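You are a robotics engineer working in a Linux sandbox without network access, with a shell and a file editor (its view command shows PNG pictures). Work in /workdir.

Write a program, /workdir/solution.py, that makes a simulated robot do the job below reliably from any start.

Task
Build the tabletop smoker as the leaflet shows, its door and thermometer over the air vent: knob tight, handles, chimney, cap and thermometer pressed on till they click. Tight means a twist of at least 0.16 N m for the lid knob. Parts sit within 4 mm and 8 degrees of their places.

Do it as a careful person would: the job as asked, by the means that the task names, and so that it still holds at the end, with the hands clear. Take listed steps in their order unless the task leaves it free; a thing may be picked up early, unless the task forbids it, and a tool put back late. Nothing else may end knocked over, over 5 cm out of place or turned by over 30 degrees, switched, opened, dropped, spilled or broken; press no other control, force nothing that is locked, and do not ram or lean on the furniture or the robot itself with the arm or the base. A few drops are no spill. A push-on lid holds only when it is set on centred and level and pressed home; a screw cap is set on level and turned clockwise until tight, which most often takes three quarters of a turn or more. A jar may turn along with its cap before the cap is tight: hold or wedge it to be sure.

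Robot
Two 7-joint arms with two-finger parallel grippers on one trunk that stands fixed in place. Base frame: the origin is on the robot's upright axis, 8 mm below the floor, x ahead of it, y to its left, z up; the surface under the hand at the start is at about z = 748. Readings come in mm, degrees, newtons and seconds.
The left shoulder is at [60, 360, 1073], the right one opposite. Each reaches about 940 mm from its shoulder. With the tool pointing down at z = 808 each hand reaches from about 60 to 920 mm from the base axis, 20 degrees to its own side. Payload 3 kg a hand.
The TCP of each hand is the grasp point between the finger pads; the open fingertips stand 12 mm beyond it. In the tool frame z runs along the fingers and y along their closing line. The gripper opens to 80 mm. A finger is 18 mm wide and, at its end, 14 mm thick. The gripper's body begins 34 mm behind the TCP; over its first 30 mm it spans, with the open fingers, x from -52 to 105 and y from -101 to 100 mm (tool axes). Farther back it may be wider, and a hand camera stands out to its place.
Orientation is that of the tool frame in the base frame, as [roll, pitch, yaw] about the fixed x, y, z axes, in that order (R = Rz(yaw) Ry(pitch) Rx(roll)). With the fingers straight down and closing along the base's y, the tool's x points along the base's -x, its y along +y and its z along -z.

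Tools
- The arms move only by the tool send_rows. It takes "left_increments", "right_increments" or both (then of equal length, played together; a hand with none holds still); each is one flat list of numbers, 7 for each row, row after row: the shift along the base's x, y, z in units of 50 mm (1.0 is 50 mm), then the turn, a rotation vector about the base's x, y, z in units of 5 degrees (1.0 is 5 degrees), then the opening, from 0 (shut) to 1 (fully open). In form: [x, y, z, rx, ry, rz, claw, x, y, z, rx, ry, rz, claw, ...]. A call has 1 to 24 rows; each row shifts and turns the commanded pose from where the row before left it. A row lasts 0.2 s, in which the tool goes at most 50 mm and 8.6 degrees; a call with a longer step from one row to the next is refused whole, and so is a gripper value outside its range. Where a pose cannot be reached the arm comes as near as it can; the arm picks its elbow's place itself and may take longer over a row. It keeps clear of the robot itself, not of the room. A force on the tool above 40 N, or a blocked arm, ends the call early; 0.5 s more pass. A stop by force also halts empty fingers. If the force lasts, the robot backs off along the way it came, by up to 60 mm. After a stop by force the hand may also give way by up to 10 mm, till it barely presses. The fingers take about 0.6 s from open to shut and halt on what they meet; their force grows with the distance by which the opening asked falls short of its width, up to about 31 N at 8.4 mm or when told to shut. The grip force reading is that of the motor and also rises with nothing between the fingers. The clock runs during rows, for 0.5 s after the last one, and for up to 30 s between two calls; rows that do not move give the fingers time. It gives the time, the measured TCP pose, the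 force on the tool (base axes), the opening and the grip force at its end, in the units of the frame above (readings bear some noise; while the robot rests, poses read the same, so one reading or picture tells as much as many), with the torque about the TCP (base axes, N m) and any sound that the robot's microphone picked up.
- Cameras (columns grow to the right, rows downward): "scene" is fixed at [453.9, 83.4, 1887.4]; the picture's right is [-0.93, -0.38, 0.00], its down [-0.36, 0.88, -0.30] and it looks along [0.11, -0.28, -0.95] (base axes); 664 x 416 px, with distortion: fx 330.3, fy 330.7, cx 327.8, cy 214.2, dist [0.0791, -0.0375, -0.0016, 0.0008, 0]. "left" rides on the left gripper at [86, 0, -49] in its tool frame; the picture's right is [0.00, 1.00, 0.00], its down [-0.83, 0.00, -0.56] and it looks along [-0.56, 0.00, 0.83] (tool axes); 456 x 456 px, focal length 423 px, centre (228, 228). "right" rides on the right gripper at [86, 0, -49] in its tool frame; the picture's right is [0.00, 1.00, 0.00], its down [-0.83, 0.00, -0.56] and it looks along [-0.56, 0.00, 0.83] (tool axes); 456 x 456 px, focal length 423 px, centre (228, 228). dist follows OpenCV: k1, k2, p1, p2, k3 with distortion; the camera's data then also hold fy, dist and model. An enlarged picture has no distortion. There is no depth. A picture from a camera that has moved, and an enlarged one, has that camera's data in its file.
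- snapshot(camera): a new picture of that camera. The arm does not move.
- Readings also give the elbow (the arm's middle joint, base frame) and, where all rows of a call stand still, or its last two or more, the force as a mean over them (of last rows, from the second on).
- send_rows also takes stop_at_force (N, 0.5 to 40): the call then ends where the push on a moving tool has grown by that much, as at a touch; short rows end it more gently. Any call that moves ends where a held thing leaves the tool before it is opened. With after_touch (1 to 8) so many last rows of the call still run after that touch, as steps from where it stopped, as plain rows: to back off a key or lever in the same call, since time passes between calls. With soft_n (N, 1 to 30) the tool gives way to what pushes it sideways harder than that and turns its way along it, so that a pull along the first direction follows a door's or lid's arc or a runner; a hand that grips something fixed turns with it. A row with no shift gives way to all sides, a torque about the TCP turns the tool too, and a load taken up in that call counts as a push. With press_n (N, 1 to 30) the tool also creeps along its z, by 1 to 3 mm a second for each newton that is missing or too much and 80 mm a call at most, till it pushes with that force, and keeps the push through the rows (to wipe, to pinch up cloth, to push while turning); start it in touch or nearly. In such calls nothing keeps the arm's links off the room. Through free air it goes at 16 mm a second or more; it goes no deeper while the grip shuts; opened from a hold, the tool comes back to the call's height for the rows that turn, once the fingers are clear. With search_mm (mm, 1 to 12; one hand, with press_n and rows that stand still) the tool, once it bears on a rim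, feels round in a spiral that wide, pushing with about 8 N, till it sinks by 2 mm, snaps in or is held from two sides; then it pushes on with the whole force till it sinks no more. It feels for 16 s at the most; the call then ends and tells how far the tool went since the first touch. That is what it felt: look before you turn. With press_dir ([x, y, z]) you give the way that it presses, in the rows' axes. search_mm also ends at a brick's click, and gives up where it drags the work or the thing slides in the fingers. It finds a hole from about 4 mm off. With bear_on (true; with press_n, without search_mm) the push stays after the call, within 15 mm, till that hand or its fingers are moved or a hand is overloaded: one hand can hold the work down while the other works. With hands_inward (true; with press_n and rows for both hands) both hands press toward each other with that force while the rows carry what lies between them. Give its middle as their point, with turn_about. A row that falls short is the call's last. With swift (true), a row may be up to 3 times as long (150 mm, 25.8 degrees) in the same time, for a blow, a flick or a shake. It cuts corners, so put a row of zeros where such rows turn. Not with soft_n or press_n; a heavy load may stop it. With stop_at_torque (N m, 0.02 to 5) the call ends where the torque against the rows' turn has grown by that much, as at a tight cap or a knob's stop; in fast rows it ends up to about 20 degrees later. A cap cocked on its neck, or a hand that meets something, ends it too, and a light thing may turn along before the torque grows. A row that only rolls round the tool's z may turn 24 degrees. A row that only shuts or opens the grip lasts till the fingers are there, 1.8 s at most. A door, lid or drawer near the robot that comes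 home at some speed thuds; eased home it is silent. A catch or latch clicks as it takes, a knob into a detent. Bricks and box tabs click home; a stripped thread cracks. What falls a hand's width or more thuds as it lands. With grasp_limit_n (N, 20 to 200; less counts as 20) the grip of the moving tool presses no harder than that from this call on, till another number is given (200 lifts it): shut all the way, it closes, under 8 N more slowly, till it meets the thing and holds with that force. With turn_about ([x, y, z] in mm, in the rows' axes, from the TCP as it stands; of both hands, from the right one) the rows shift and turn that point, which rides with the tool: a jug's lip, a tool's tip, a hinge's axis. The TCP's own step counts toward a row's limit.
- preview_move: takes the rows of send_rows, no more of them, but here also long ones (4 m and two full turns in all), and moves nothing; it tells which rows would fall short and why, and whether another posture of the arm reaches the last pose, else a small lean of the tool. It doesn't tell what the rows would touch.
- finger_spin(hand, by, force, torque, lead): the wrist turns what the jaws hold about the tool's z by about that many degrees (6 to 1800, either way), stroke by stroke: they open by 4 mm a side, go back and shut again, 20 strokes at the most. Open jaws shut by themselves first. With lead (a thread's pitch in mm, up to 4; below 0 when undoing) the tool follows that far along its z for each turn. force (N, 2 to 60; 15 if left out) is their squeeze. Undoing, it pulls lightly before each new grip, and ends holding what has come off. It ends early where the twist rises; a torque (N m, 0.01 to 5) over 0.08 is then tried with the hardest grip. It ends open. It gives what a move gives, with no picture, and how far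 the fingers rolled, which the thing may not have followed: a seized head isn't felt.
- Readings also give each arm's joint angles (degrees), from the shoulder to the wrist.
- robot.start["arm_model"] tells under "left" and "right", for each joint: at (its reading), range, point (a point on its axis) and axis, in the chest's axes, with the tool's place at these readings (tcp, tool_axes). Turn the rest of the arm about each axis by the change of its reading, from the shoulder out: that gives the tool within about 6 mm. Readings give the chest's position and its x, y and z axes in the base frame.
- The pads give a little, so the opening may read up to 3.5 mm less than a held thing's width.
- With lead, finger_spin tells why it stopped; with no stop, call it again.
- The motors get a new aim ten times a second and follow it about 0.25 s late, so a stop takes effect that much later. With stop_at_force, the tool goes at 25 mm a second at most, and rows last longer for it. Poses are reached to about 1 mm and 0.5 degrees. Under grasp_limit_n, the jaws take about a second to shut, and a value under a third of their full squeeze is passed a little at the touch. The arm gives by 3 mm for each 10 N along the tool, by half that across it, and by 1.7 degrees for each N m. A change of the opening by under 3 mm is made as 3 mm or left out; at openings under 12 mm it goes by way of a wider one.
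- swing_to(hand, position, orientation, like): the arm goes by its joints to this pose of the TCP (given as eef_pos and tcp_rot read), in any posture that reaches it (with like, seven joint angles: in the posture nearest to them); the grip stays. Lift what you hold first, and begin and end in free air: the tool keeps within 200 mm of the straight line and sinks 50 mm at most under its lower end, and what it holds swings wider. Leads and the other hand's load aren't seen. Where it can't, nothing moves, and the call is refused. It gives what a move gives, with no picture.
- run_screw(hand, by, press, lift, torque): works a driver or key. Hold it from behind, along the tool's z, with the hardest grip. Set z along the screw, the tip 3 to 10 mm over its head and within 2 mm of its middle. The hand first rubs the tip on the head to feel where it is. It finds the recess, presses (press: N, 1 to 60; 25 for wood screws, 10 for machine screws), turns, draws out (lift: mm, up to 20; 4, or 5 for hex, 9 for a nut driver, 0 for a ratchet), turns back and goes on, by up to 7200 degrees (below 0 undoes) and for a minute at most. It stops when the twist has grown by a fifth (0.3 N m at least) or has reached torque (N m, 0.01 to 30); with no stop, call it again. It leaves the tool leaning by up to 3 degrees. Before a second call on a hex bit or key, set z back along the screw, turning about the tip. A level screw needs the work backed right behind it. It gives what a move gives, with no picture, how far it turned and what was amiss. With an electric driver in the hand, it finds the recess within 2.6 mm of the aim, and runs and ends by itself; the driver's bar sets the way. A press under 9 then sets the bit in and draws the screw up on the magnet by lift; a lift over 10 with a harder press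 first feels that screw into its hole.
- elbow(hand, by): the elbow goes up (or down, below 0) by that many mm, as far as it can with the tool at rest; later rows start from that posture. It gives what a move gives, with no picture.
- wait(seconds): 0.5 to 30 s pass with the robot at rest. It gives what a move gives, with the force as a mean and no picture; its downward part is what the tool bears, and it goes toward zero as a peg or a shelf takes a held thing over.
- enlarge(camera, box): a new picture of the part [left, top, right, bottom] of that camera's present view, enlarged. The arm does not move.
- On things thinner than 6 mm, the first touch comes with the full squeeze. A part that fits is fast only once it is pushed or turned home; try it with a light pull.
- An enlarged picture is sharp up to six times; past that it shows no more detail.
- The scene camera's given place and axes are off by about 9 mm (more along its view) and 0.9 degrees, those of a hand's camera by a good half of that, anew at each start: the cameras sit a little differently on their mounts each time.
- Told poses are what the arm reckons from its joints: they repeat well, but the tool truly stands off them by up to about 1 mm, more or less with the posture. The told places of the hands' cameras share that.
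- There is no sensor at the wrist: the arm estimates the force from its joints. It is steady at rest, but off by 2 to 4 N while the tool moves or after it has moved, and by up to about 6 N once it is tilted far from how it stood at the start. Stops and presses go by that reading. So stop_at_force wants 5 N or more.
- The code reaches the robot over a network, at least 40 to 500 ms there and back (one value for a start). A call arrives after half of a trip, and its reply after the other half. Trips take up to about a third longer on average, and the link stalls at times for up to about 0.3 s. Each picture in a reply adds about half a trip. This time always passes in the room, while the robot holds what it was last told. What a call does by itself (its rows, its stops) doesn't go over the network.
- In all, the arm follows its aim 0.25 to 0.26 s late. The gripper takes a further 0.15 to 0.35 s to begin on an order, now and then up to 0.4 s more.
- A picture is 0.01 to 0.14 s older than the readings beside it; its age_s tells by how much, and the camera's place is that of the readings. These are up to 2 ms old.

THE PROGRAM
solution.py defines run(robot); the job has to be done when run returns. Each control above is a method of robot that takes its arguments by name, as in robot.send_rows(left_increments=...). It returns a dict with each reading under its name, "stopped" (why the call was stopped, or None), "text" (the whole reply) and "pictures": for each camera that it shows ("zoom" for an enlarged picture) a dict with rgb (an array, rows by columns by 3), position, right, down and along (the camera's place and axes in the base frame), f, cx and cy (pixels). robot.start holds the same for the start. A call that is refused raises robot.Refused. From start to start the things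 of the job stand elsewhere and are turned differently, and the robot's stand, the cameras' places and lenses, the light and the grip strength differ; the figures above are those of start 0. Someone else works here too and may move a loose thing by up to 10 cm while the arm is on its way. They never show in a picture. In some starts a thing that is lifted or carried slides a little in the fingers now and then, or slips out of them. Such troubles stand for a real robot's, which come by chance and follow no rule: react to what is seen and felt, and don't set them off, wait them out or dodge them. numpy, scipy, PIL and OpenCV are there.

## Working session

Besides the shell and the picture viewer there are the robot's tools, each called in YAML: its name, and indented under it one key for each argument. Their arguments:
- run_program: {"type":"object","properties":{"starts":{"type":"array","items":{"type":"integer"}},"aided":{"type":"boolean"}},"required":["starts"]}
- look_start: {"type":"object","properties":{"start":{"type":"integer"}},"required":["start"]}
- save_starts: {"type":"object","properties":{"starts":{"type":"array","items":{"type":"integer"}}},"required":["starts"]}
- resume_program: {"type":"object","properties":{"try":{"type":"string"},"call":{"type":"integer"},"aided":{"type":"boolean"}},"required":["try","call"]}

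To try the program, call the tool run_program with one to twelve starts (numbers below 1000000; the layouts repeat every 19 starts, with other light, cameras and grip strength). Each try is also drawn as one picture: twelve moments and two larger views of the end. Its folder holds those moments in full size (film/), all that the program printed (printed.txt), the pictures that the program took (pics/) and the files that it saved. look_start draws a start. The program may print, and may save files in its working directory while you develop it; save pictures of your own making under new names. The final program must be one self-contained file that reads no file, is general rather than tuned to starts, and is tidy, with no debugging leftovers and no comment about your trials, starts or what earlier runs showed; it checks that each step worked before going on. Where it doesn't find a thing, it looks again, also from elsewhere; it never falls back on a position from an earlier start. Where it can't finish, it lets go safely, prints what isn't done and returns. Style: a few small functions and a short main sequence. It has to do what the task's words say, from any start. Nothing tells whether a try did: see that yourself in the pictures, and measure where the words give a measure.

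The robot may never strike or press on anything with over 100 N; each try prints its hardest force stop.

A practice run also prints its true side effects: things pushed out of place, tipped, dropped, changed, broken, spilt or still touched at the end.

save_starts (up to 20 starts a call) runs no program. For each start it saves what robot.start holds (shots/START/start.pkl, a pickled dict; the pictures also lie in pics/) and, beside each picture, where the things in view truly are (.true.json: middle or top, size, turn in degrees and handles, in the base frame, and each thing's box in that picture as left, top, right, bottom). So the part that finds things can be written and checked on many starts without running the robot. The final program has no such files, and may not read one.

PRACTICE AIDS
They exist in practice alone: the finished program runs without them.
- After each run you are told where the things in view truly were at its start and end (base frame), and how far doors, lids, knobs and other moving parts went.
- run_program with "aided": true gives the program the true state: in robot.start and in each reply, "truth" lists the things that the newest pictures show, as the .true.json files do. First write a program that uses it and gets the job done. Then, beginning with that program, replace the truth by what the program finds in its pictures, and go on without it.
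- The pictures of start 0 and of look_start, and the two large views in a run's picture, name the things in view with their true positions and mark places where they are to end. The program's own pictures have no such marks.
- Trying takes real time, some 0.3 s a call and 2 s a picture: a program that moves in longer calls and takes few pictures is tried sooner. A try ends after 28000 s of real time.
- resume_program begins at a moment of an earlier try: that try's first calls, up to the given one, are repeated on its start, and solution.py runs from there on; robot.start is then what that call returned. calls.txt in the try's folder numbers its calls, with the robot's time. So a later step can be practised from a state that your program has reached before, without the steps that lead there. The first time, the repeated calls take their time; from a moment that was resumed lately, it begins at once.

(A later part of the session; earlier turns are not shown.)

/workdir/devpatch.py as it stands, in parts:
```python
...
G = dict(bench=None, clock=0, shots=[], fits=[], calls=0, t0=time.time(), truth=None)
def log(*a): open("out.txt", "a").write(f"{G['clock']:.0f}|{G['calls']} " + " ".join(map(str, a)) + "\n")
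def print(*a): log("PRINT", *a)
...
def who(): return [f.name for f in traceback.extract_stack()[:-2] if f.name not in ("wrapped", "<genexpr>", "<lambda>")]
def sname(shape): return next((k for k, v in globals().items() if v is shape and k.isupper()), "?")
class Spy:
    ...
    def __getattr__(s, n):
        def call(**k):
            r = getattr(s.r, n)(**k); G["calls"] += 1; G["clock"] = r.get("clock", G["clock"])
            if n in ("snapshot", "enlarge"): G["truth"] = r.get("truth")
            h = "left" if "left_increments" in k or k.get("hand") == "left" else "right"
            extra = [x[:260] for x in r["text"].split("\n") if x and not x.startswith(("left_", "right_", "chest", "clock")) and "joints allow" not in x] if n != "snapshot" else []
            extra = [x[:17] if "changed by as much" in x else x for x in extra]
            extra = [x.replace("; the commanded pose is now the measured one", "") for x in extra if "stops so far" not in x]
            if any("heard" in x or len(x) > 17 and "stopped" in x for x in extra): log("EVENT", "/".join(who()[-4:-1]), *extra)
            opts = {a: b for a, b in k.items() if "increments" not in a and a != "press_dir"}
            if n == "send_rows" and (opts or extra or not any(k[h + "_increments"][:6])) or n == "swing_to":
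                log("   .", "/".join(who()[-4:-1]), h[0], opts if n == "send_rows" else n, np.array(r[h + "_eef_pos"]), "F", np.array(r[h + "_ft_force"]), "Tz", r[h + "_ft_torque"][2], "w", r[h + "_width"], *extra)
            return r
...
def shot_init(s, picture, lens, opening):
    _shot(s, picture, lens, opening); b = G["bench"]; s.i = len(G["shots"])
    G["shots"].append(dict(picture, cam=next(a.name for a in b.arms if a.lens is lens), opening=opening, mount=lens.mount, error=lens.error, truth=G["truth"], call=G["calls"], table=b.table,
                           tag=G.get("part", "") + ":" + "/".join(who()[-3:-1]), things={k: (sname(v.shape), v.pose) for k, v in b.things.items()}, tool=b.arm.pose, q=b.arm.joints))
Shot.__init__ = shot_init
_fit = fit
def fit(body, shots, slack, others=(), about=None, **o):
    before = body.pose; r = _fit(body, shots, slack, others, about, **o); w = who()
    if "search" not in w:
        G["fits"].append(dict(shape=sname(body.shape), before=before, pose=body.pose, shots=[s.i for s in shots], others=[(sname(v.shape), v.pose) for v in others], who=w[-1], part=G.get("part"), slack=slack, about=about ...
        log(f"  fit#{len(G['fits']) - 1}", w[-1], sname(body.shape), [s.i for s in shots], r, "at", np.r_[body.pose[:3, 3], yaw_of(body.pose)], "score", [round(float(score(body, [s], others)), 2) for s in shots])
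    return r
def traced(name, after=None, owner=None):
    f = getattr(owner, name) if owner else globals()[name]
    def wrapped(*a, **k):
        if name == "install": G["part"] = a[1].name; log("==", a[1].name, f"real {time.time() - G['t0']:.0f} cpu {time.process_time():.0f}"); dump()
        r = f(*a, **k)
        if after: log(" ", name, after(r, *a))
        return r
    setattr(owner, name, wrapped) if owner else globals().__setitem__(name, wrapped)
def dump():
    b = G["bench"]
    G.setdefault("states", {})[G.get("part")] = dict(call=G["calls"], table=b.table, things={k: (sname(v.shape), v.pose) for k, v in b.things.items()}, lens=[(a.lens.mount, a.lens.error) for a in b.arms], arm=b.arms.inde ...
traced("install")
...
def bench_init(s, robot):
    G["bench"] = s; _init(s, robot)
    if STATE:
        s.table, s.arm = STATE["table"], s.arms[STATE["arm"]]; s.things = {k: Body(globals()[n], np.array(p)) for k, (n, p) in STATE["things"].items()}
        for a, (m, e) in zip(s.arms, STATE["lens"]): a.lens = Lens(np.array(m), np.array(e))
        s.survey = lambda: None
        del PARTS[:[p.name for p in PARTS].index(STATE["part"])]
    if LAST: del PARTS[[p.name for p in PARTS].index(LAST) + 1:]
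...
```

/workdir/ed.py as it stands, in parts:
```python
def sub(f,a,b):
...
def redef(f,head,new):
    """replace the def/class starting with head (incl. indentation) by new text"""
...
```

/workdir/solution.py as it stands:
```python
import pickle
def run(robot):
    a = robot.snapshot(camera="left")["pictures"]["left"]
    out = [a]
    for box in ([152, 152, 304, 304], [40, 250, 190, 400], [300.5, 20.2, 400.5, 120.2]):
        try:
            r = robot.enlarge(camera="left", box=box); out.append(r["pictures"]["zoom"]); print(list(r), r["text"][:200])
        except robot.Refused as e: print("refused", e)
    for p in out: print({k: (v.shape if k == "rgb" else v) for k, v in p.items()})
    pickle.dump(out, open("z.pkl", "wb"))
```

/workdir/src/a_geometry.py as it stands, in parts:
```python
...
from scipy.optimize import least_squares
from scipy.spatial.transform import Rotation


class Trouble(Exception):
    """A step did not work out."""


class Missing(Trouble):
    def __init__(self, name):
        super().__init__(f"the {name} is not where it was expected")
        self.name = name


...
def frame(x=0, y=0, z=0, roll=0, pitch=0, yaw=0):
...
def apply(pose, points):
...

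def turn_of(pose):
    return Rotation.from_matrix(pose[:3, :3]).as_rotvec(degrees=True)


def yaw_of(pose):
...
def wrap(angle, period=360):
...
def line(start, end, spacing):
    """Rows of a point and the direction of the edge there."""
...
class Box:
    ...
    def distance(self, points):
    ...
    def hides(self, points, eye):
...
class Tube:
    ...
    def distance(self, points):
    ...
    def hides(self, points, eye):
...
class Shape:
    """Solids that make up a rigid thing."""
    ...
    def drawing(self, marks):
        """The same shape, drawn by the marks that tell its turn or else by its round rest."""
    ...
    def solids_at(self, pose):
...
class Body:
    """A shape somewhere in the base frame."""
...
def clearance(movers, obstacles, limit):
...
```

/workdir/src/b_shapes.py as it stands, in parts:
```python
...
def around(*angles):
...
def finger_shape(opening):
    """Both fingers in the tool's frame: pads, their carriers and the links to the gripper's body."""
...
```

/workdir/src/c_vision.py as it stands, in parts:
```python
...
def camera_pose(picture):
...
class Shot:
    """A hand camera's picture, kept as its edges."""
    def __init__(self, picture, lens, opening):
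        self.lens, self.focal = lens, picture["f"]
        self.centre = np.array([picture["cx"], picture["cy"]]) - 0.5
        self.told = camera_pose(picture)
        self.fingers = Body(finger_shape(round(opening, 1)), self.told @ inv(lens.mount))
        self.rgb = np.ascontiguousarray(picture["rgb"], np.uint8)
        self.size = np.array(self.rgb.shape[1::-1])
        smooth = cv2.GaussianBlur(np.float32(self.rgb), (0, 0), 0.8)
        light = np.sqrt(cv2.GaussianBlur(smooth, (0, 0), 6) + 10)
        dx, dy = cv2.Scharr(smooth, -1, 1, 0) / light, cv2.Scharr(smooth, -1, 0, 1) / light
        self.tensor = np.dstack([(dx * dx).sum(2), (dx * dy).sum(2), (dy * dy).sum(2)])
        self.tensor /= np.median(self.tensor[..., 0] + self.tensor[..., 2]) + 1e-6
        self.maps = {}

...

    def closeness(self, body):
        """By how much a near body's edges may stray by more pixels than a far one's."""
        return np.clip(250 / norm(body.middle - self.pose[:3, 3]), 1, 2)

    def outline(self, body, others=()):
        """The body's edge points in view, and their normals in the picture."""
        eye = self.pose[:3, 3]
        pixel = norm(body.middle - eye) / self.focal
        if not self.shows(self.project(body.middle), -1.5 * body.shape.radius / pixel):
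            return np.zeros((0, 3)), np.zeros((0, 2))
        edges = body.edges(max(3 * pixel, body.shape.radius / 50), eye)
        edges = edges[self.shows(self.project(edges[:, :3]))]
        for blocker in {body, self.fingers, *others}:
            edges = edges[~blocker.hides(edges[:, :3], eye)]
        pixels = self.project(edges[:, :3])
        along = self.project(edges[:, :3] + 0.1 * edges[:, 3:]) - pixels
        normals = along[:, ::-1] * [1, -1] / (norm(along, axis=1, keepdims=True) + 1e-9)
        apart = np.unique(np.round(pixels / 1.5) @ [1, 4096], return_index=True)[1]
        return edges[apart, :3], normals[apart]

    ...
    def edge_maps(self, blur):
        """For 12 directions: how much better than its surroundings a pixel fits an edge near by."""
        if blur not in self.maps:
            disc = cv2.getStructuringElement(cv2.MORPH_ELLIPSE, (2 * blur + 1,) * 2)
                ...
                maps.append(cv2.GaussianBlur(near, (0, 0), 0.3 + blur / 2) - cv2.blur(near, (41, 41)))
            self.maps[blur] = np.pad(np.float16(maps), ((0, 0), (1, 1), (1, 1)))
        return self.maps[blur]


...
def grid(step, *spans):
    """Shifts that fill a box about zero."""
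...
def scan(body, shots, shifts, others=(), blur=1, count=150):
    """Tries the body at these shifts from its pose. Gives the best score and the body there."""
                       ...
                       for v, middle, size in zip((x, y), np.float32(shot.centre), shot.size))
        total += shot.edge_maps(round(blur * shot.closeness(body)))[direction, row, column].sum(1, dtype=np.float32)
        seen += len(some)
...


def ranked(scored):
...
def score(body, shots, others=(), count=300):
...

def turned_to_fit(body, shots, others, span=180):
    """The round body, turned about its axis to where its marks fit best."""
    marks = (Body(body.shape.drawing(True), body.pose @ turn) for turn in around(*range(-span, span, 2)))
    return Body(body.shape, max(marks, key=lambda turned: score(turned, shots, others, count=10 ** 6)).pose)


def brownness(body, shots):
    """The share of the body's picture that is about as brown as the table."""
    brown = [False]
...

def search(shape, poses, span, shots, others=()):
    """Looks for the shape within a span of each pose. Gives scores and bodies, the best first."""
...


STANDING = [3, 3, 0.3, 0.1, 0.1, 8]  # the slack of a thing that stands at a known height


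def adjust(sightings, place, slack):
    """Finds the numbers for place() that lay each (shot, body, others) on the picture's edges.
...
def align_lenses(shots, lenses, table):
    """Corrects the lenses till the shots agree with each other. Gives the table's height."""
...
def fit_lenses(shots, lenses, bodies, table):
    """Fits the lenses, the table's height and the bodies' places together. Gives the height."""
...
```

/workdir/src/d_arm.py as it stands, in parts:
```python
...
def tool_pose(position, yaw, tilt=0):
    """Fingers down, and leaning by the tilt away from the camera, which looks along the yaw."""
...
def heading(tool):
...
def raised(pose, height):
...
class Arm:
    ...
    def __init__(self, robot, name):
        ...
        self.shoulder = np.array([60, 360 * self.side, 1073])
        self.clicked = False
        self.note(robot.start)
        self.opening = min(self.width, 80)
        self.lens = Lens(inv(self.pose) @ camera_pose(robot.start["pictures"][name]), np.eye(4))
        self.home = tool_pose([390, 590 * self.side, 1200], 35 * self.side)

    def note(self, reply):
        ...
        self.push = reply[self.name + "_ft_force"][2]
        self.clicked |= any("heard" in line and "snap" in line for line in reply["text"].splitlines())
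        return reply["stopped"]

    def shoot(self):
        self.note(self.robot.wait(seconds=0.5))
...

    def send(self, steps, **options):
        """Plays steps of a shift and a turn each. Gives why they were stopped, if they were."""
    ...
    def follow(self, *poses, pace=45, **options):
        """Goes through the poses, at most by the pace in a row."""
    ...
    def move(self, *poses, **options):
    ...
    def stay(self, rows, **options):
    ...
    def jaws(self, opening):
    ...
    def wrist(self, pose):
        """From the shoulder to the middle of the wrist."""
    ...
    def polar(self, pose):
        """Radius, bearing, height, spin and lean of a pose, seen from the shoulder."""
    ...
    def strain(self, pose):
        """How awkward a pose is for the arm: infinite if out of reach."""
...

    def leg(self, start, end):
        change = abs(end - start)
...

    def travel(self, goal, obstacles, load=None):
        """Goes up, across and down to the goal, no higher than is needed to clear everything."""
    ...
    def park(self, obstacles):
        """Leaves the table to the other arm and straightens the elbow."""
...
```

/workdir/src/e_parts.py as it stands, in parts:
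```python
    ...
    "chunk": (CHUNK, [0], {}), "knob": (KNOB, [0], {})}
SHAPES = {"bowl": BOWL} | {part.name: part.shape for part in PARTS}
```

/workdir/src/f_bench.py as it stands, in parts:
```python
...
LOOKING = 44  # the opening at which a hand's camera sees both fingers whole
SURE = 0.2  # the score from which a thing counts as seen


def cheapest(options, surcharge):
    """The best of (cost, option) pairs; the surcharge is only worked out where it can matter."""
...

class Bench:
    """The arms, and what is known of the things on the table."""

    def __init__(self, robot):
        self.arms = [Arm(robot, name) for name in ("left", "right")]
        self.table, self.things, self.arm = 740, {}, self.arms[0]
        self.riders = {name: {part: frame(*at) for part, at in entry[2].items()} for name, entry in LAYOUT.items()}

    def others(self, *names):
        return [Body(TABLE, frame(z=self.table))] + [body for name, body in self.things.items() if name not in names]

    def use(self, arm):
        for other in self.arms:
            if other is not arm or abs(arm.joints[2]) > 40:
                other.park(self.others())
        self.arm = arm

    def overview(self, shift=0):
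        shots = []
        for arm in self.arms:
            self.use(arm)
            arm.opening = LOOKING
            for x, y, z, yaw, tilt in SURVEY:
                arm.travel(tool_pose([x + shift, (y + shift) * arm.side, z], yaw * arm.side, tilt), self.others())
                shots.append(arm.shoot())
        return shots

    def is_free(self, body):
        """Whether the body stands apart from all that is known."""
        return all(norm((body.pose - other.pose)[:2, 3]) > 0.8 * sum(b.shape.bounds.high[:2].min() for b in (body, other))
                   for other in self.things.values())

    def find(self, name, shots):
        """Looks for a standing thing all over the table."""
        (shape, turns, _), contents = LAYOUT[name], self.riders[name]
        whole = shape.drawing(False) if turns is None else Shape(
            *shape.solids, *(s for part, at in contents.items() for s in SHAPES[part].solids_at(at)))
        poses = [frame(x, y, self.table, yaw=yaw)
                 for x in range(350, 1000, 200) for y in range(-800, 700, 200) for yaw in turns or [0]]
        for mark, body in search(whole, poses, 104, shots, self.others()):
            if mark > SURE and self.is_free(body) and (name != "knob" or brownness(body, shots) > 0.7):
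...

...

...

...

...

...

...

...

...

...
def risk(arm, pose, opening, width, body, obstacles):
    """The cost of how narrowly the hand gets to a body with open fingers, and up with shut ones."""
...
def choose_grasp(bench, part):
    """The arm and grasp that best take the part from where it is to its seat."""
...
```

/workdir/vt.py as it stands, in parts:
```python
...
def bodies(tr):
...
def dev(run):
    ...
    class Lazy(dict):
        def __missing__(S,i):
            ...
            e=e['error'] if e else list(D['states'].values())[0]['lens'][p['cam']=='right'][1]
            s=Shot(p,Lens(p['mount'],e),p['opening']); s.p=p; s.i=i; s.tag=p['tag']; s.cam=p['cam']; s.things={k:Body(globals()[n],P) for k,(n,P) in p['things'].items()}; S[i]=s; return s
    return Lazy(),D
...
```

View /workdir/pics/a.png

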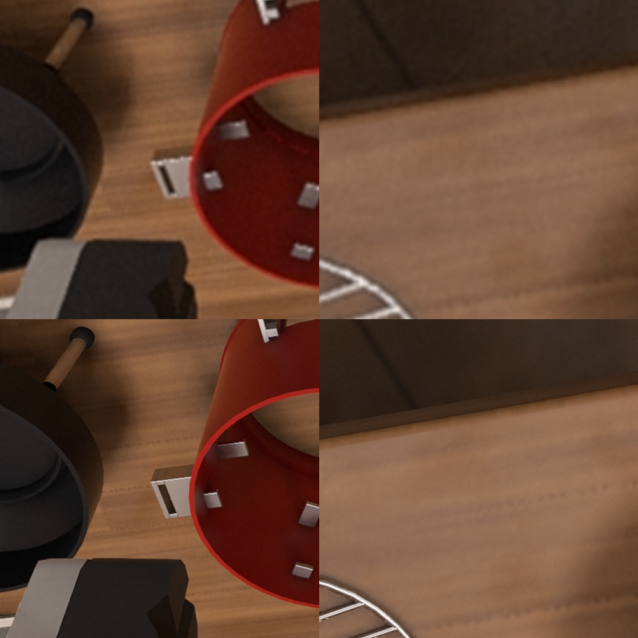

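```bash
cd /workdir && cp -r src src_020 && cat > e1.py <<'E'
from ed import *
# ---- geometry
redef('a','class Trouble','''
class Trouble(Exception):
    """A step did not work out; 'about' names the thing whose place is in doubt."""

    def __init__(self, text, about=None):
        super().__init__(text)
        self.about = about
''')
redef('a','class Missing','')
sub('a','''def turn_of(pose):''','''def about(centre, motion):
    """A motion that is given in another frame, in the base frame."""
    return centre @ motion @ inv(centre)


def turn_of(pose):''')
# ---- vision
sub('c','''        self.rgb = np.ascontiguousarray''','''        self.blockers = [self.fingers]
        self.rgb = np.ascontiguousarray''')
redef('c','def closeness(','''
    def pixel_size(self, body):
        return norm(body.middle - self.pose[:3, 3]) / self.focal

    def closeness(self, body):
        """By how much a near body's edges may stray by more pixels than a far one's."""
        return np.clip(0.6 / self.pixel_size(body), 1, 2)
''')
sub('c','''        eye = self.pose[:3, 3]
        pixel = norm(body.middle - eye) / self.focal
''','''        eye, pixel = self.pose[:3, 3], self.pixel_size(body)
''')
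sub('c','{body, self.fingers, *others}','{body, *self.blockers, *others}')
sub('c','np.pad(np.float16(maps),','np.pad(np.int8(np.multiply(maps, 100)),')
sub('c','''        total += shot.edge_maps(round(blur * shot.closeness(body)))[direction, row, column].sum(1, dtype=np.float32)''',
'''        if len(some):
            total += shot.edge_maps(round(blur * shot.closeness(body)))[direction, row, column].sum(1) / 100''')
sub('c','how much better than its surroundings a pixel','by how many per cent better than its surroundings a pixel')
redef('c','def turned_to_fit(','''
def turned_to_fit(body, shots, others, span=180):
    """The round body, turned about its axis to where the most of its marks fit."""
    marks = body.shape.drawing(True)
    angle = max(range(-span, span + 1, 2), key=lambda yaw: score(
        Body(marks, body.pose @ frame(yaw=yaw)), shots, others, count=30000) - min(abs(yaw), 10) / 30000)
    return Body(body.shape, body.pose @ frame(yaw=angle))
''')
redef('c','def search(','''
def match(starts, shots, shifts, slack, others, centre=None, tries=3):
    """Fits the most promising of some bodies to the shots. Gives scores and bodies, the best first."""
    found = [body for _, body in ranked(scan(body, shots, shifts, others) for body in starts)[:tries]]
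    for body in found:
        fit(body, shots, slack, others, centre)
    return ranked((score(body, shots, others), body) for body in found)


def search(shape, poses, span, shots, slack, others):
    """Looks for the shape within a span of each pose."""
    rough = ranked(scan(Body(shape, pose), shots, grid(4, span, span), others, blur=3, count=90) for pose in poses)
    finer = ranked(scan(body, shots, grid(2, 14, 14), others, blur=2, count=90) for _, body in rough[:60])
    return match([body for _, body in finer[:12]], shots, grid(1, 4, 4), slack, others, tries=12)
''')
sub('c','''STANDING = [3, 3, 0.3, 0.1, 0.1, 8]  # the slack of a thing that stands at a known height
''','''# By how much the x, y, z, roll, pitch and yaw of a thing are expected to be off.
STANDING = [3, 3, 0.3, 0.1, 0.1, 8]
LEANING = [3, 3, 1, 3, 3, 8]
HELD = [2, 0.5, 2, 1, 3, 1]
SHIFTED = [1, 1, 1, 0.01, 0.01, 0.01]
''')
redef('c','def fit(','''
def fit(body, shots, slack, others, centre=None):
    """Moves the body onto its edges, by shifts and turns in the centre's frame (by default upright at its foot)."""
    pose, centre = body.pose, frame(*body.pose[:3, 3]) if centre is None else centre

    def place(amounts):
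        body.pose = about(centre, frame(*amounts)) @ pose

    adjust([(shot, body, others) for shot in shots], place, slack)
''')
# ---- arm
sub('d','''        self.clicked = False
        self.note(robot.start)''','''        self.clicks, self.camera = 0, robot.start["pictures"][name]
        self.note(robot.start)''')
sub('d','camera_pose(robot.start["pictures"][name])','camera_pose(self.camera)')
sub('d','''        self.clicked |= any("heard" in line and "snap" in line for line in reply["text"].splitlines())
''','''        sounds = " ".join(line for line in reply["text"].splitlines() if line.startswith("heard"))
        self.clicks += sounds.count("snap") - sounds.count("pop")
''')
redef('d','def shoot(','''
    def shoot(self, body=None):
        """Takes a picture, enlarged around a body if there is room for that."""
        self.note(self.robot.wait(seconds=0.5))
        if body:
            centre = np.array([self.camera["cx"], self.camera["cy"]])
            x, y, z = apply(inv(self.pose @ self.lens.mount @ self.lens.error), body.middle)
            half = max(40, (body.shape.radius + 25) * self.camera["f"] / z)
            if half < 0.85 * centre.min():
                middle = (centre + np.array([x, y]) * self.camera["f"] / z).clip(half, 2 * centre - half)
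                reply = self.robot.enlarge(camera=self.name, box=np.r_[middle - half, middle + half].round().tolist())
                return Shot(reply["pictures"]["zoom"], self.lens, self.width)
        return Shot(self.robot.snapshot(camera=self.name)["pictures"][self.name], self.lens, self.width)
''')
sub('d','''    def leg(self, start, end):''','''    def shadow(self, pose):
        """Points along the whole arm at a pose, as seen from above."""
        corners = np.array([self.shoulder, self.shoulder + self.wrist(pose), pose[:3, 3] - 207 * pose[:3, 2], pose[:3, 3]])
        return np.linspace(corners[:-1, :2], corners[1:, :2], 12).reshape(-1, 2)

    def leg(self, start, end):''')
sub('a','from scipy.spatial.transform','from scipy.spatial.distance import cdist\nfrom scipy.spatial.transform')
sub('e','''SHAPES = {"bowl": BOWL} | {part.name: part.shape for part in PARTS}''','''SHAPES = {"bowl": BOWL} | {part.name: part.shape for part in PARTS}
CLICKING = [part for part in PARTS if part.fastening in ("push", "press")]''')
# ---- bench
redef('f','class Bench','''
class Bench:
    """The arms, and what is known of the things on the table."""

    def __init__(self, robot):
        self.arms = [Arm(robot, name) for name in ("left", "right")]
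        self.table, self.things, self.carriers, self.arm = 740, {}, {}, self.arms[0]
        for name, (shape, _, riders) in LAYOUT.items():
            self.things[name] = Body(shape, np.eye(4))
            self.things |= {rider: Body(SHAPES[rider], frame(*at)) for rider, at in riders.items()}
            self.carriers |= dict.fromkeys(riders, name)
        self.lost = set(self.things)

    @property
    def clicks(self):
        return sum(arm.clicks for arm in self.arms)

    def partner(self, arm):
        return self.arms[arm is self.arms[0]]

    def others(self, *names):
        known = [body for name, body in self.things.items() if name not in (*names, *self.lost)]
        return known + [Body(TABLE, frame(z=self.table))]

    def skyline(self, *names):
        """What a travelling hand keeps clear of, also if something on the table has been moved."""
        return self.others(*names) + [Body(TABLE, frame(z=self.table + TALLEST))]

    def stack(self, name):
        """The thing and all that it carries."""
        return [name] + [top for rider, carrier in self.carriers.items() if carrier == name for top in self.stack(rider)]

    def put(self, name, pose):
        motion = pose @ inv(self.things[name].pose)
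        for moved in self.stack(name):
            self.things[moved].pose = motion @ self.things[moved].pose
            self.lost.discard(moved)

    def seat(self, part):
        return self.things[part.host].pose @ part.seat

    def is_seated(self, part):
        miss = inv(self.seat(part)) @ self.things[part.name].pose
        return norm(miss[:3, 3]) < 3.8 and (part.symmetry == ROUND or abs(wrap(yaw_of(miss), part.symmetry)) < 4)

    def use(self, arm):
        for other in self.arms:
            if other is not arm or abs(arm.joints[2]) > 40:
                other.park(self.skyline())
        self.arm = arm

    def overview(self, shift=0):
        shots = []
        for arm in self.arms:
            self.use(arm)
            arm.opening = LOOKING
            for x, y, z, yaw, tilt in SURVEY:
                arm.travel(tool_pose([x + shift, (y + shift) * arm.side, z], yaw * arm.side, tilt), self.skyline())
                shots.append(arm.shoot())
        return shots

    def survey(self):
        shots, lenses = self.overview(), [arm.lens for arm in self.arms]
        self.table = align_lenses(shots, lenses, self.table)
        for name in LAYOUT:
            self.find(name, shots)
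        self.table = fit_lenses(shots, lenses, self.others()[:-1], self.table)

    def is_free(self, body):
        """Whether the body stands apart from all that is known."""
        return all(norm((body.pose - other.pose)[:2, 3]) > 0.8 * sum(b.shape.bounds.high[:2].min() for b in (body, other))
                   for other in self.others()[:-1])

    def find(self, name, shots):
        """Looks for a standing thing all over the table."""
        (shape, turns, _), back = LAYOUT[name], inv(self.things[name].pose)
        whole = Shape(*(solid for body in map(self.things.get, self.stack(name))
                        for solid in body.shape.solids_at(back @ body.pose)))
        poses = [frame(x, y, self.table, yaw=yaw)
                 for x in range(350, 1000, 200) for y in range(-800, 700, 200) for yaw in turns or [0]]
        for mark, body in search(whole if turns else whole.drawing(False), poses, 104, shots, STANDING, self.others()):
            if mark > SURE and self.is_free(Body(shape, body.pose)) and (name != "knob" or brownness(body, shots) > 0.7):
                self.put(name, (body if turns else turned_to_fit(Body(whole, body.pose), shots, self.others())).pose)
                return

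    def is_gone(self, name, shots):
        body, others = self.things[name], self.others(name)
        in_view = sum(len(shot.outline(body, others)[0]) for shot in shots) > 150
        return in_view and scan(body, shots, grid(1, 4, 4), others)[0] < 0.7 * SURE

    def review(self, name):
        """Looks all around a thing and searches for whatever is not in its place any more."""
        if name not in self.lost:
            shots = [self.point(self.arm, name, heading(self.arm.pose) + 90, 400, -10).shoot() for _ in range(4)]
            for other in LAYOUT:
                if other not in (*self.carriers, *self.lost) and (other == name or self.is_gone(other, shots)):
                    self.lost.update(self.stack(other))
                    self.find(other, shots)
        if name in self.lost:
            self.find(next(other for other in LAYOUT if other not in self.carriers and name in self.stack(other)),
                      self.overview(shift=50))
        if name in self.lost:
            raise Trouble(f"the {name} is nowhere to be seen", name)

    def point(self, arm, name, yaw, distance, tilt, period=360):
        """Gives the arm's camera a clear view of a thing, from about that side and distance."""
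        body, partner = self.things[name], self.partner(arm)
        others = self.others(name) + partner.bodies(partner.pose, partner.width)[:2]
        points, options = apply(body.pose, body.shape.wire[::3]), []
        for turn, lean, farther in itertools.product(range(-180, 180, 15), (0, -10, 10, -25), (0, -50, 60, 130)):
            pose = tool_pose(body.middle, yaw + turn, tilt + lean)
            pose = pose @ frame(*-apply(arm.lens.mount, np.array([0, 0, distance + farther])))
            options.append((arm.strain(pose) + (wrap(turn, period) / 20) ** 2 + abs(lean) / 5 + abs(farther) / 30, pose))

        def hindrance(pose):
            if (cdist(arm.shadow(pose), partner.shadow(partner.pose)).min() < ARMS_APART
                    or clearance(arm.bodies(pose, 80), self.skyline(), 25) < 25):
                return np.inf
            eye = (pose @ arm.lens.mount)[:3, 3]
            return 20 * np.any([other.hides(points, eye) for other in others], axis=0).mean()

        pose = cheapest(options, hindrance)
        if pose is None:
            raise Trouble(f"the {arm.name} hand finds no view of the {name}")
        arm.opening = 80
        arm.travel(pose, self.skyline())
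        return arm

    def locate(self, name, shots, slack=STANDING):
        """Fits a thing anew near its known place."""
        body, others = self.things[name], self.others(name)
        leans = (0, -4, 4) if slack is LEANING else (0,)
        starts = [Body(body.shape, about(frame(*body.middle), frame(roll=roll, pitch=pitch)) @ body.pose)
                  for roll in leans for pitch in leans]
        mark, body = match(starts, shots, grid(0.6, 8, 8), slack, others)[0]
        if name in LAYOUT and not LAYOUT[name][1]:
            body = turned_to_fit(body, shots, others, span=16)
            fit(body, shots, slack, others)
        if min(mark / 1.3, score(body, shots[-1:], others)) < SURE / 2:
            raise Trouble(f"the {name} is not where it was expected", name)
        self.put(name, body.pose)

    def inspect(self, name, yaw, tilt=0):
        shot = self.point(self.arm, name, yaw, 310, tilt).shoot(self.things[name])
        self.locate(name, [shot])
        return shot

    def face(self, name):
        """Inspects a thing from the smoker's front."""
        return self.inspect(name, yaw_of(self.things["bowl"].pose) - 15 * self.arm.side, 5)
''')
sub('f','''SURE = 0.2  # the score from which a thing counts as seen
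''','''SURE = 0.2  # the score from which a thing counts as seen
TALLEST = 130  # of the loose things
ARMS_APART = 240
''')
E
python3 e1.py; cat > src/g_steps.py <<'E'


# ---------------------------------------------------------------- bringing a part to its seat

NUDGES = [np.eye(4)] + [about(at, frame(radius)) for radius in (1.3, 2.6) for at in around(0, 120, 240, 60, 180, 300)]


def feel(arm, goal, pace=2.5):
    """Goes toward the goal till the hand meets something. Gives the way that is left."""
    left = np.inf
    while True:
        stopped = arm.follow(goal, pace=pace, stop_at_force=6)
        before, left = left, norm(goal[:3, 3] - arm.pose[:3, 3])
        if not stopped or left < 4 or left > before - 1.5:
            return left


def reach(arm, goal):
    """Goes to a goal that should be free."""
    if feel(arm, goal, pace=4.5) > 4:
        raise Trouble(f"something is in the way of the {arm.name} hand")
    arm.aim(goal)


def descend(bench, pose, *held, load=None):
    """Travels over the loose things and feels its way down between them."""
    bench.arm.travel(raised(pose, max(0, bench.table + TALLEST + 20 - pose[2, 3])), bench.skyline(*held), load)
    reach(bench.arm, pose)


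def is_holding(grasp):
    return grasp.arm.opening == 0 and abs(grasp.arm.width - grasp.grip.width) < min(4, 0.75 * grasp.grip.width)


def let_go(arm, opening):
    if arm.push > 6:
        arm.stay(4, press_n=2, press_dir=DOWNWARD)
    arm.jaws(opening)
    arm.move(arm.pose @ BACK, pace=8)


def take(bench, part, grasp):
    arm, body = grasp.arm, bench.things[part.name]
    side_view = bench.inspect(part.name, heading(body.pose @ grasp.hold) - 60 * arm.side)
    arm.opening = grasp.grip.opening
    descend(bench, body.pose @ grasp.hold @ BACK)
    bench.locate(part.name, [side_view, arm.shoot()], LEANING if part.shape.radius < 50 else STANDING)
    arm.aim(body.pose @ grasp.hold @ BACK)
    reach(arm, body.pose @ grasp.hold)
    arm.jaws(0)
    if not is_holding(grasp):
        raise Trouble(f"the fingers did not close on the {part.name}")
    arm.move(raised(arm.pose, 35), pace=7)


def line_up(bench, part, grasp, host_view):
    """Finds, with both hands' cameras, how the part lies between the pads and where its host is."""
    arm, watcher = grasp.arm, bench.partner(grasp.arm)
    body, host, own = bench.things[part.name], bench.things[part.host], arm.shoot()
    body.pose = arm.pose @ inv(grasp.hold)
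    fit(host, [host_view, own], STANDING, bench.others(part.host))
    across, anchor = watcher.shoot(body), watcher.shoot(host)
    for shot in (across, anchor):
        shot.blockers += arm.bodies(arm.pose, arm.width)[:2]
    seen = match([host], [anchor], grid(0.5, 4, 4) @ anchor.pose[:3, :3].T, SHIFTED, bench.others(part.host))[0][1]
    across.told = frame(*host.middle - seen.middle) @ across.told
    pads = arm.pose @ frame(z=3)
    swung = [Body(part.shape, about(pads, frame(pitch=swing)) @ body.pose) for swing in range(-14, 15, 2)]
    found = match(swung, [own, across], grid(0.8, 10, 1, 10) @ pads[:3, :3].T, HELD, bench.others(part.name), pads)
    fit(body, [own, across], HELD, bench.others(part.name), pads)
    if found[0][0] > score(body, [own, across], bench.others(part.name)) + 0.02:
        body.pose = found[0][1].pose
    grasp.hold = inv(body.pose) @ arm.pose


def insert(bench, part, grasp, host_view):
    def over(height, nudge=np.eye(4)):
        return nudge @ raised(bench.seat(part) @ grasp.turn @ grasp.hold, height)

    arm = grasp.arm
    arm.travel(over(part.headroom), bench.skyline(part.name), Body(part.shape, inv(grasp.hold)))
    bench.put(part.name, arm.pose @ inv(grasp.hold))
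    bench.point(bench.partner(arm), part.name, heading(arm.pose) + 90, 400, 30, period=180)
    for count, nudge in enumerate(NUDGES):
        if count in (0, 1, 7):
            reach(arm, over(part.headroom))
            line_up(bench, part, grasp, host_view)
            arm.aim(over(part.headroom))
        reach(arm, over(part.depth + 5, nudge))
        feel(arm, over(-2, nudge))
        height = arm.pose[2, 3] - over(0)[2, 3]
        if height < (3 if part.fastening == "loose" else max(part.depth / 2, part.depth - 10)):
            return
    raise Trouble(f"the {part.name} does not go into its seat")


def set_down(bench, part, grasp, pose):
    bench.partner(grasp.arm).park(bench.skyline())
    descend(bench, raised(pose @ grasp.hold, 50), part.name, load=Body(part.shape, inv(grasp.hold)))
    feel(grasp.arm, raised(pose @ grasp.hold, -2))
    bench.put(part.name, pose)


def bring(bench, part):
    """Sets the part into its seat, or else back where it was."""
    grasp = choose_grasp(bench, part)
    bench.use(grasp.arm)
    host_view, origin = bench.face(part.host), None
    try:
        take(bench, part, grasp)
        origin = bench.things[part.name].pose
        insert(bench, part, grasp, host_view)
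        bench.put(part.name, bench.seat(part))
        bench.carriers[part.name], origin = part.host, None
        if part.fastening == "press":
            press(bench, (12, 18, 24, 24), CLICKING.index(part) + 1)
    finally:
        if origin is not None and is_holding(grasp):
            set_down(bench, part, grasp, origin)
        let_go(grasp.arm, max(grasp.arm.opening, grasp.grip.release))
        bench.partner(grasp.arm).park(bench.skyline())


# ---------------------------------------------------------------- fastening

def press(bench, forces, clicks):
    """Presses down ever harder till so many parts have clicked."""
    for force in forces:
        if bench.clicks < clicks:
            bench.arm.stay(8, press_n=force, press_dir=DOWNWARD)


def push_on(bench, part, clicks):
    """Presses on the part's top with shut fingers."""
    body, others = Body(part.shape, bench.seat(part)), bench.others(part.name)
    poses = [(tilt, body.pose @ tool_pose([0, 0, part.shape.bounds.high[2] + 4], yaw, tilt) @ frame(z=-12))
             for yaw in range(0, 360, 90) for tilt in range(-24, 25, 6)]
    options = [(arm.strain(raised(pose, 30)) + abs(tilt) / 3 + 5 * (arm is not bench.arm), (arm, pose))
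               for arm in bench.arms for tilt, pose in poses]
    choice = cheapest(options, lambda option: risk(*option, 0, 0, body, others))
    if choice is not None:
        arm, pose = choice
        bench.use(arm)
        arm.opening = 0
        descend(bench, raised(pose, 30))
        feel(arm, raised(pose, -5), pace=1.5)
        press(bench, (12, 18, 24, 30, 30, 30), clicks)
        let_go(arm, 0)


def click_home(bench, part):
    """Makes sure that this part has clicked, and that none before it has popped out."""
    clicks = CLICKING.index(part) + 1
    for other in reversed(CLICKING[:clicks]):
        if bench.clicks < clicks:
            push_on(bench, other, clicks)
    if bench.clicks < clicks:
        raise Trouble(f"the {part.name} did not click")


def widest_stroke(bench):
    """The arm that can turn the knob farthest in one grip, and its poses from first to last."""
    head, options = apply(bench.things["lid"].pose, np.array([0, 0, 81.5])), []
    for arm, tilt in itertools.product(bench.arms, (0, 3, 6, 10)):
        middle = arm.polar(tool_pose(head, 0))[1] - 45 * arm.side
        poses = [tool_pose(head, middle + spin, tilt) for spin in range(140, -141, -20)]
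        for fine, run in itertools.groupby(poses, lambda pose: arm.strain(pose) < np.inf):
            run = list(run)
            options.append((fine * len(run) / (3 + tilt), (arm, run)))
    return ranked(options)[0][1]


@contextlib.contextmanager
def at_knob(bench, arm, pose):
    """Has the open hand around the knob for a while."""
    bench.use(arm)
    arm.opening = 60
    arm.travel(pose @ BACK, bench.skyline())
    try:
        reach(arm, pose)
        yield
    finally:
        let_go(arm, 60)


def grip_knob(arm):
    arm.jaws(0)
    if abs(arm.width - 30) > 4:
        raise Trouble("the fingers did not close on the knob")


def turn_knob(arm, poses):
    """One stroke, bearing down so that the lid stays. Gives its angle and whether the knob stopped it."""
    bear = dict(press_n=20, press_dir=DOWNWARD, bear_on=True)
    arm.move(*arm.leg(arm.polar(arm.pose), arm.polar(poses[0])))
    arm.aim(poses[0])
    grip_knob(arm)
    arm.stay(4, **bear)
    stopped = arm.send(np.tile([0, 0, 0, 0, 0, -20 / 7], (7 * len(poses) - 7, 1)), stop_at_torque=0.35, **bear)
    arm.stay(4, press_n=2, press_dir=DOWNWARD)
    arm.jaws(60)
    return arm.polar(poses[0])[3] - arm.polar(arm.pose)[3], "torque" in (stopped or "")


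def tighten(bench):
    """Turns the knob till it holds against fresh grips, the more of them the sooner it stops."""
    bench.face("lid")
    (arm, poses), turned, stops = widest_stroke(bench), 0, 0
    with at_knob(bench, arm, poses[0]):
        while stops < (2 if turned > 3 * 360 else 4):
            if turned > 8 * 360:
                raise Trouble("the knob does not get tight")
            angle, held = turn_knob(arm, poses)
            turned, stops = turned + angle, held * (1 + stops * (angle < 45))


def square_lid(bench):
    """Turns the lid by its tight knob till its front is over the vent."""
    for _ in range(4):
        bench.face("lid")
        off = wrap(yaw_of(bench.things["bowl"].pose) - yaw_of(bench.things["lid"].pose))
        if abs(off) < 2.5:
            return
        arm, poses = widest_stroke(bench)
        pose = poses[len(poses) // 2]
        turned = about(frame(*pose[:3, 3]), frame(yaw=off)) @ pose
        with at_knob(bench, arm, pose):
            grip_knob(arm)
            arm.move(raised(pose, 3), raised(turned, 3), turned, pace=1)
        bench.put("lid", bench.things["lid"].pose @ frame(yaw=off))
    raise Trouble("the lid does not stay over the vent")


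# ---------------------------------------------------------------- the job

def fit_part(bench, part):
    if not bench.is_seated(part):
        bring(bench, part)
    if part in CLICKING:
        click_home(bench, part)
    elif part.fastening == "screw":
        tighten(bench)
        square_lid(bench)
    else:
        bench.face(part.name)
        bench.locate(part.host, [bench.arm.shoot()])
        if not bench.is_seated(part):
            raise Trouble(f"the {part.name} does not sit right")


def install(bench, part):
    """Fits a part; after a trouble it looks around and tries again."""
    doubtful = {part.host, part.name} & bench.lost
    for _ in range(5):
        try:
            for name in doubtful:
                bench.review(name)
            return fit_part(bench, part)
        except Trouble as trouble:
            print(f"{part.name}: {trouble}")
            doubtful = {trouble.about or part.name}
    raise Trouble(f"the {part.name} could not be fitted")


def run(robot):
    bench, to_do = Bench(robot), list(PARTS)
    try:
        bench.survey()
        while to_do:
            install(bench, to_do[0])
            to_do.pop(0)
        print("The smoker is built.")
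    except (Trouble, robot.Refused) as trouble:
        print(f"Stopped: {trouble}. Not done: {', '.join(part.name for part in to_do)}.")
    for arm in (bench.partner(bench.arm), bench.arm):
        with contextlib.suppress(Trouble, robot.Refused):
            arm.park(bench.skyline())
E
grep -h -B0 "heard" runs/020_start6/out.txt | head -2 | cut -c1-200; python3 - <<'E'
s=open('/workdir/devpatch.py').read()
a=s.index('_fit = fit'); b=s.index('def traced')
s=s[:a]+'''def note_fit(body, shots, others, tag, before, slack=None, about=None):
    G["fits"].append(dict(shape=sname(body.shape), before=before, pose=body.pose, shots=[s.i for s in shots], others=[(sname(v.shape), v.pose) for v in others], who=tag, part=G.get("part"), slack=slack, about=about))
    for s in shots: G["shots"][s.i].update(told=s.told, holder=(s.blockers[1].pose, G["bench"].arm.width) if len(s.blockers) > 1 else None)
    log(f"  fit#{len(G['fits']) - 1}", tag, sname(body.shape), [s.i for s in shots], "by", np.r_[(body.pose - before)[:3, 3], turn_of(body.pose @ inv(before))], "at", np.r_[body.pose[:3, 3], yaw_of(body.pose)], "score", [round(float(score(body, [s], others)), 2) for s in shots])
_locate = Bench.locate
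def locate(b, name, shots, slack=STANDING):
    before = b.things[name].pose
    try: _locate(b, name, shots, slack)
    finally: note_fit(b.things[name], shots, b.others(name), "locate", before, slack)
Bench.locate = locate
_line_up = line_up
def line_up(b, p, g, v):
    host, hold = b.things[p.host].pose, g.hold; _line_up(b, p, g, v); own, across, anchor = G["recent"]
    note_fit(b.things[p.host], [v, own, anchor], b.others(p.host), "host", host, STANDING)
    note_fit(b.things[p.name], [own, across], b.others(p.name), "held", g.arm.pose @ inv(hold), HELD, g.arm.pose @ frame(z=3))
    log("  ANCHOR", (across.told - anchor.told)[:3, 3], "angle", round(wrap(heading(b.partner(g.arm).pose) - heading(g.arm.pose))))
'''+s[b:]
s=s.replace('''s.i = len(G["shots"])''','''s.i = len(G["shots"]); G["recent"] = G.get("recent", [])[-2:] + [s]''')
s=s.replace('''for k, v in b.things.items()}, tool=''','''for k, v in b.things.items() if k not in b.lost}, tool=''')
s=s.replace('''arm=b.arms.index(b.arm))''','''arm=b.arms.index(b.arm), lost=set(b.lost), carriers=dict(b.carriers), clicks=b.clicks)''')
s=s.replace('''        s.survey = lambda: None''','''        s.survey = lambda: None; s.lost, s.carriers, s.arms[0].clicks, s.arms[1].clicks = STATE["lost"], STATE["carriers"], STATE["clicks"], 0''')
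s=s.replace('''"/".join(who()[-3:-1])''','''"/".join(who()[-4:-1])''')
open('/workdir/devpatch.py','w').write(s)
s=open('/workdir/vt.py').read()
s=s.replace('''S[i]=s; return s''','''S[i]=s
            s.told=p.get('told',s.told)
            if p.get('holder'): s.blockers+=[Body(finger_shape(round(p['holder'][1])),p['holder'][0]),Body(WRIST,p['holder'][0])]
            return s''')
open('/workdir/vt.py','w').write(s)
E
python3 mk.py; python3 -m pyflakes solution.py 2>&1 | head
```

```text
438|249 EVENT push_home/press_till_click/stay heard: snap
438|249    . push_home/press_till_click/stay r {'press_n': 24} [670.1  65.7 968.1] F [-4.  -0.7 24.2] Tz -0.01 w 0.0 heard: snap
1418 lines
python3.13: No module named pyflakes
```

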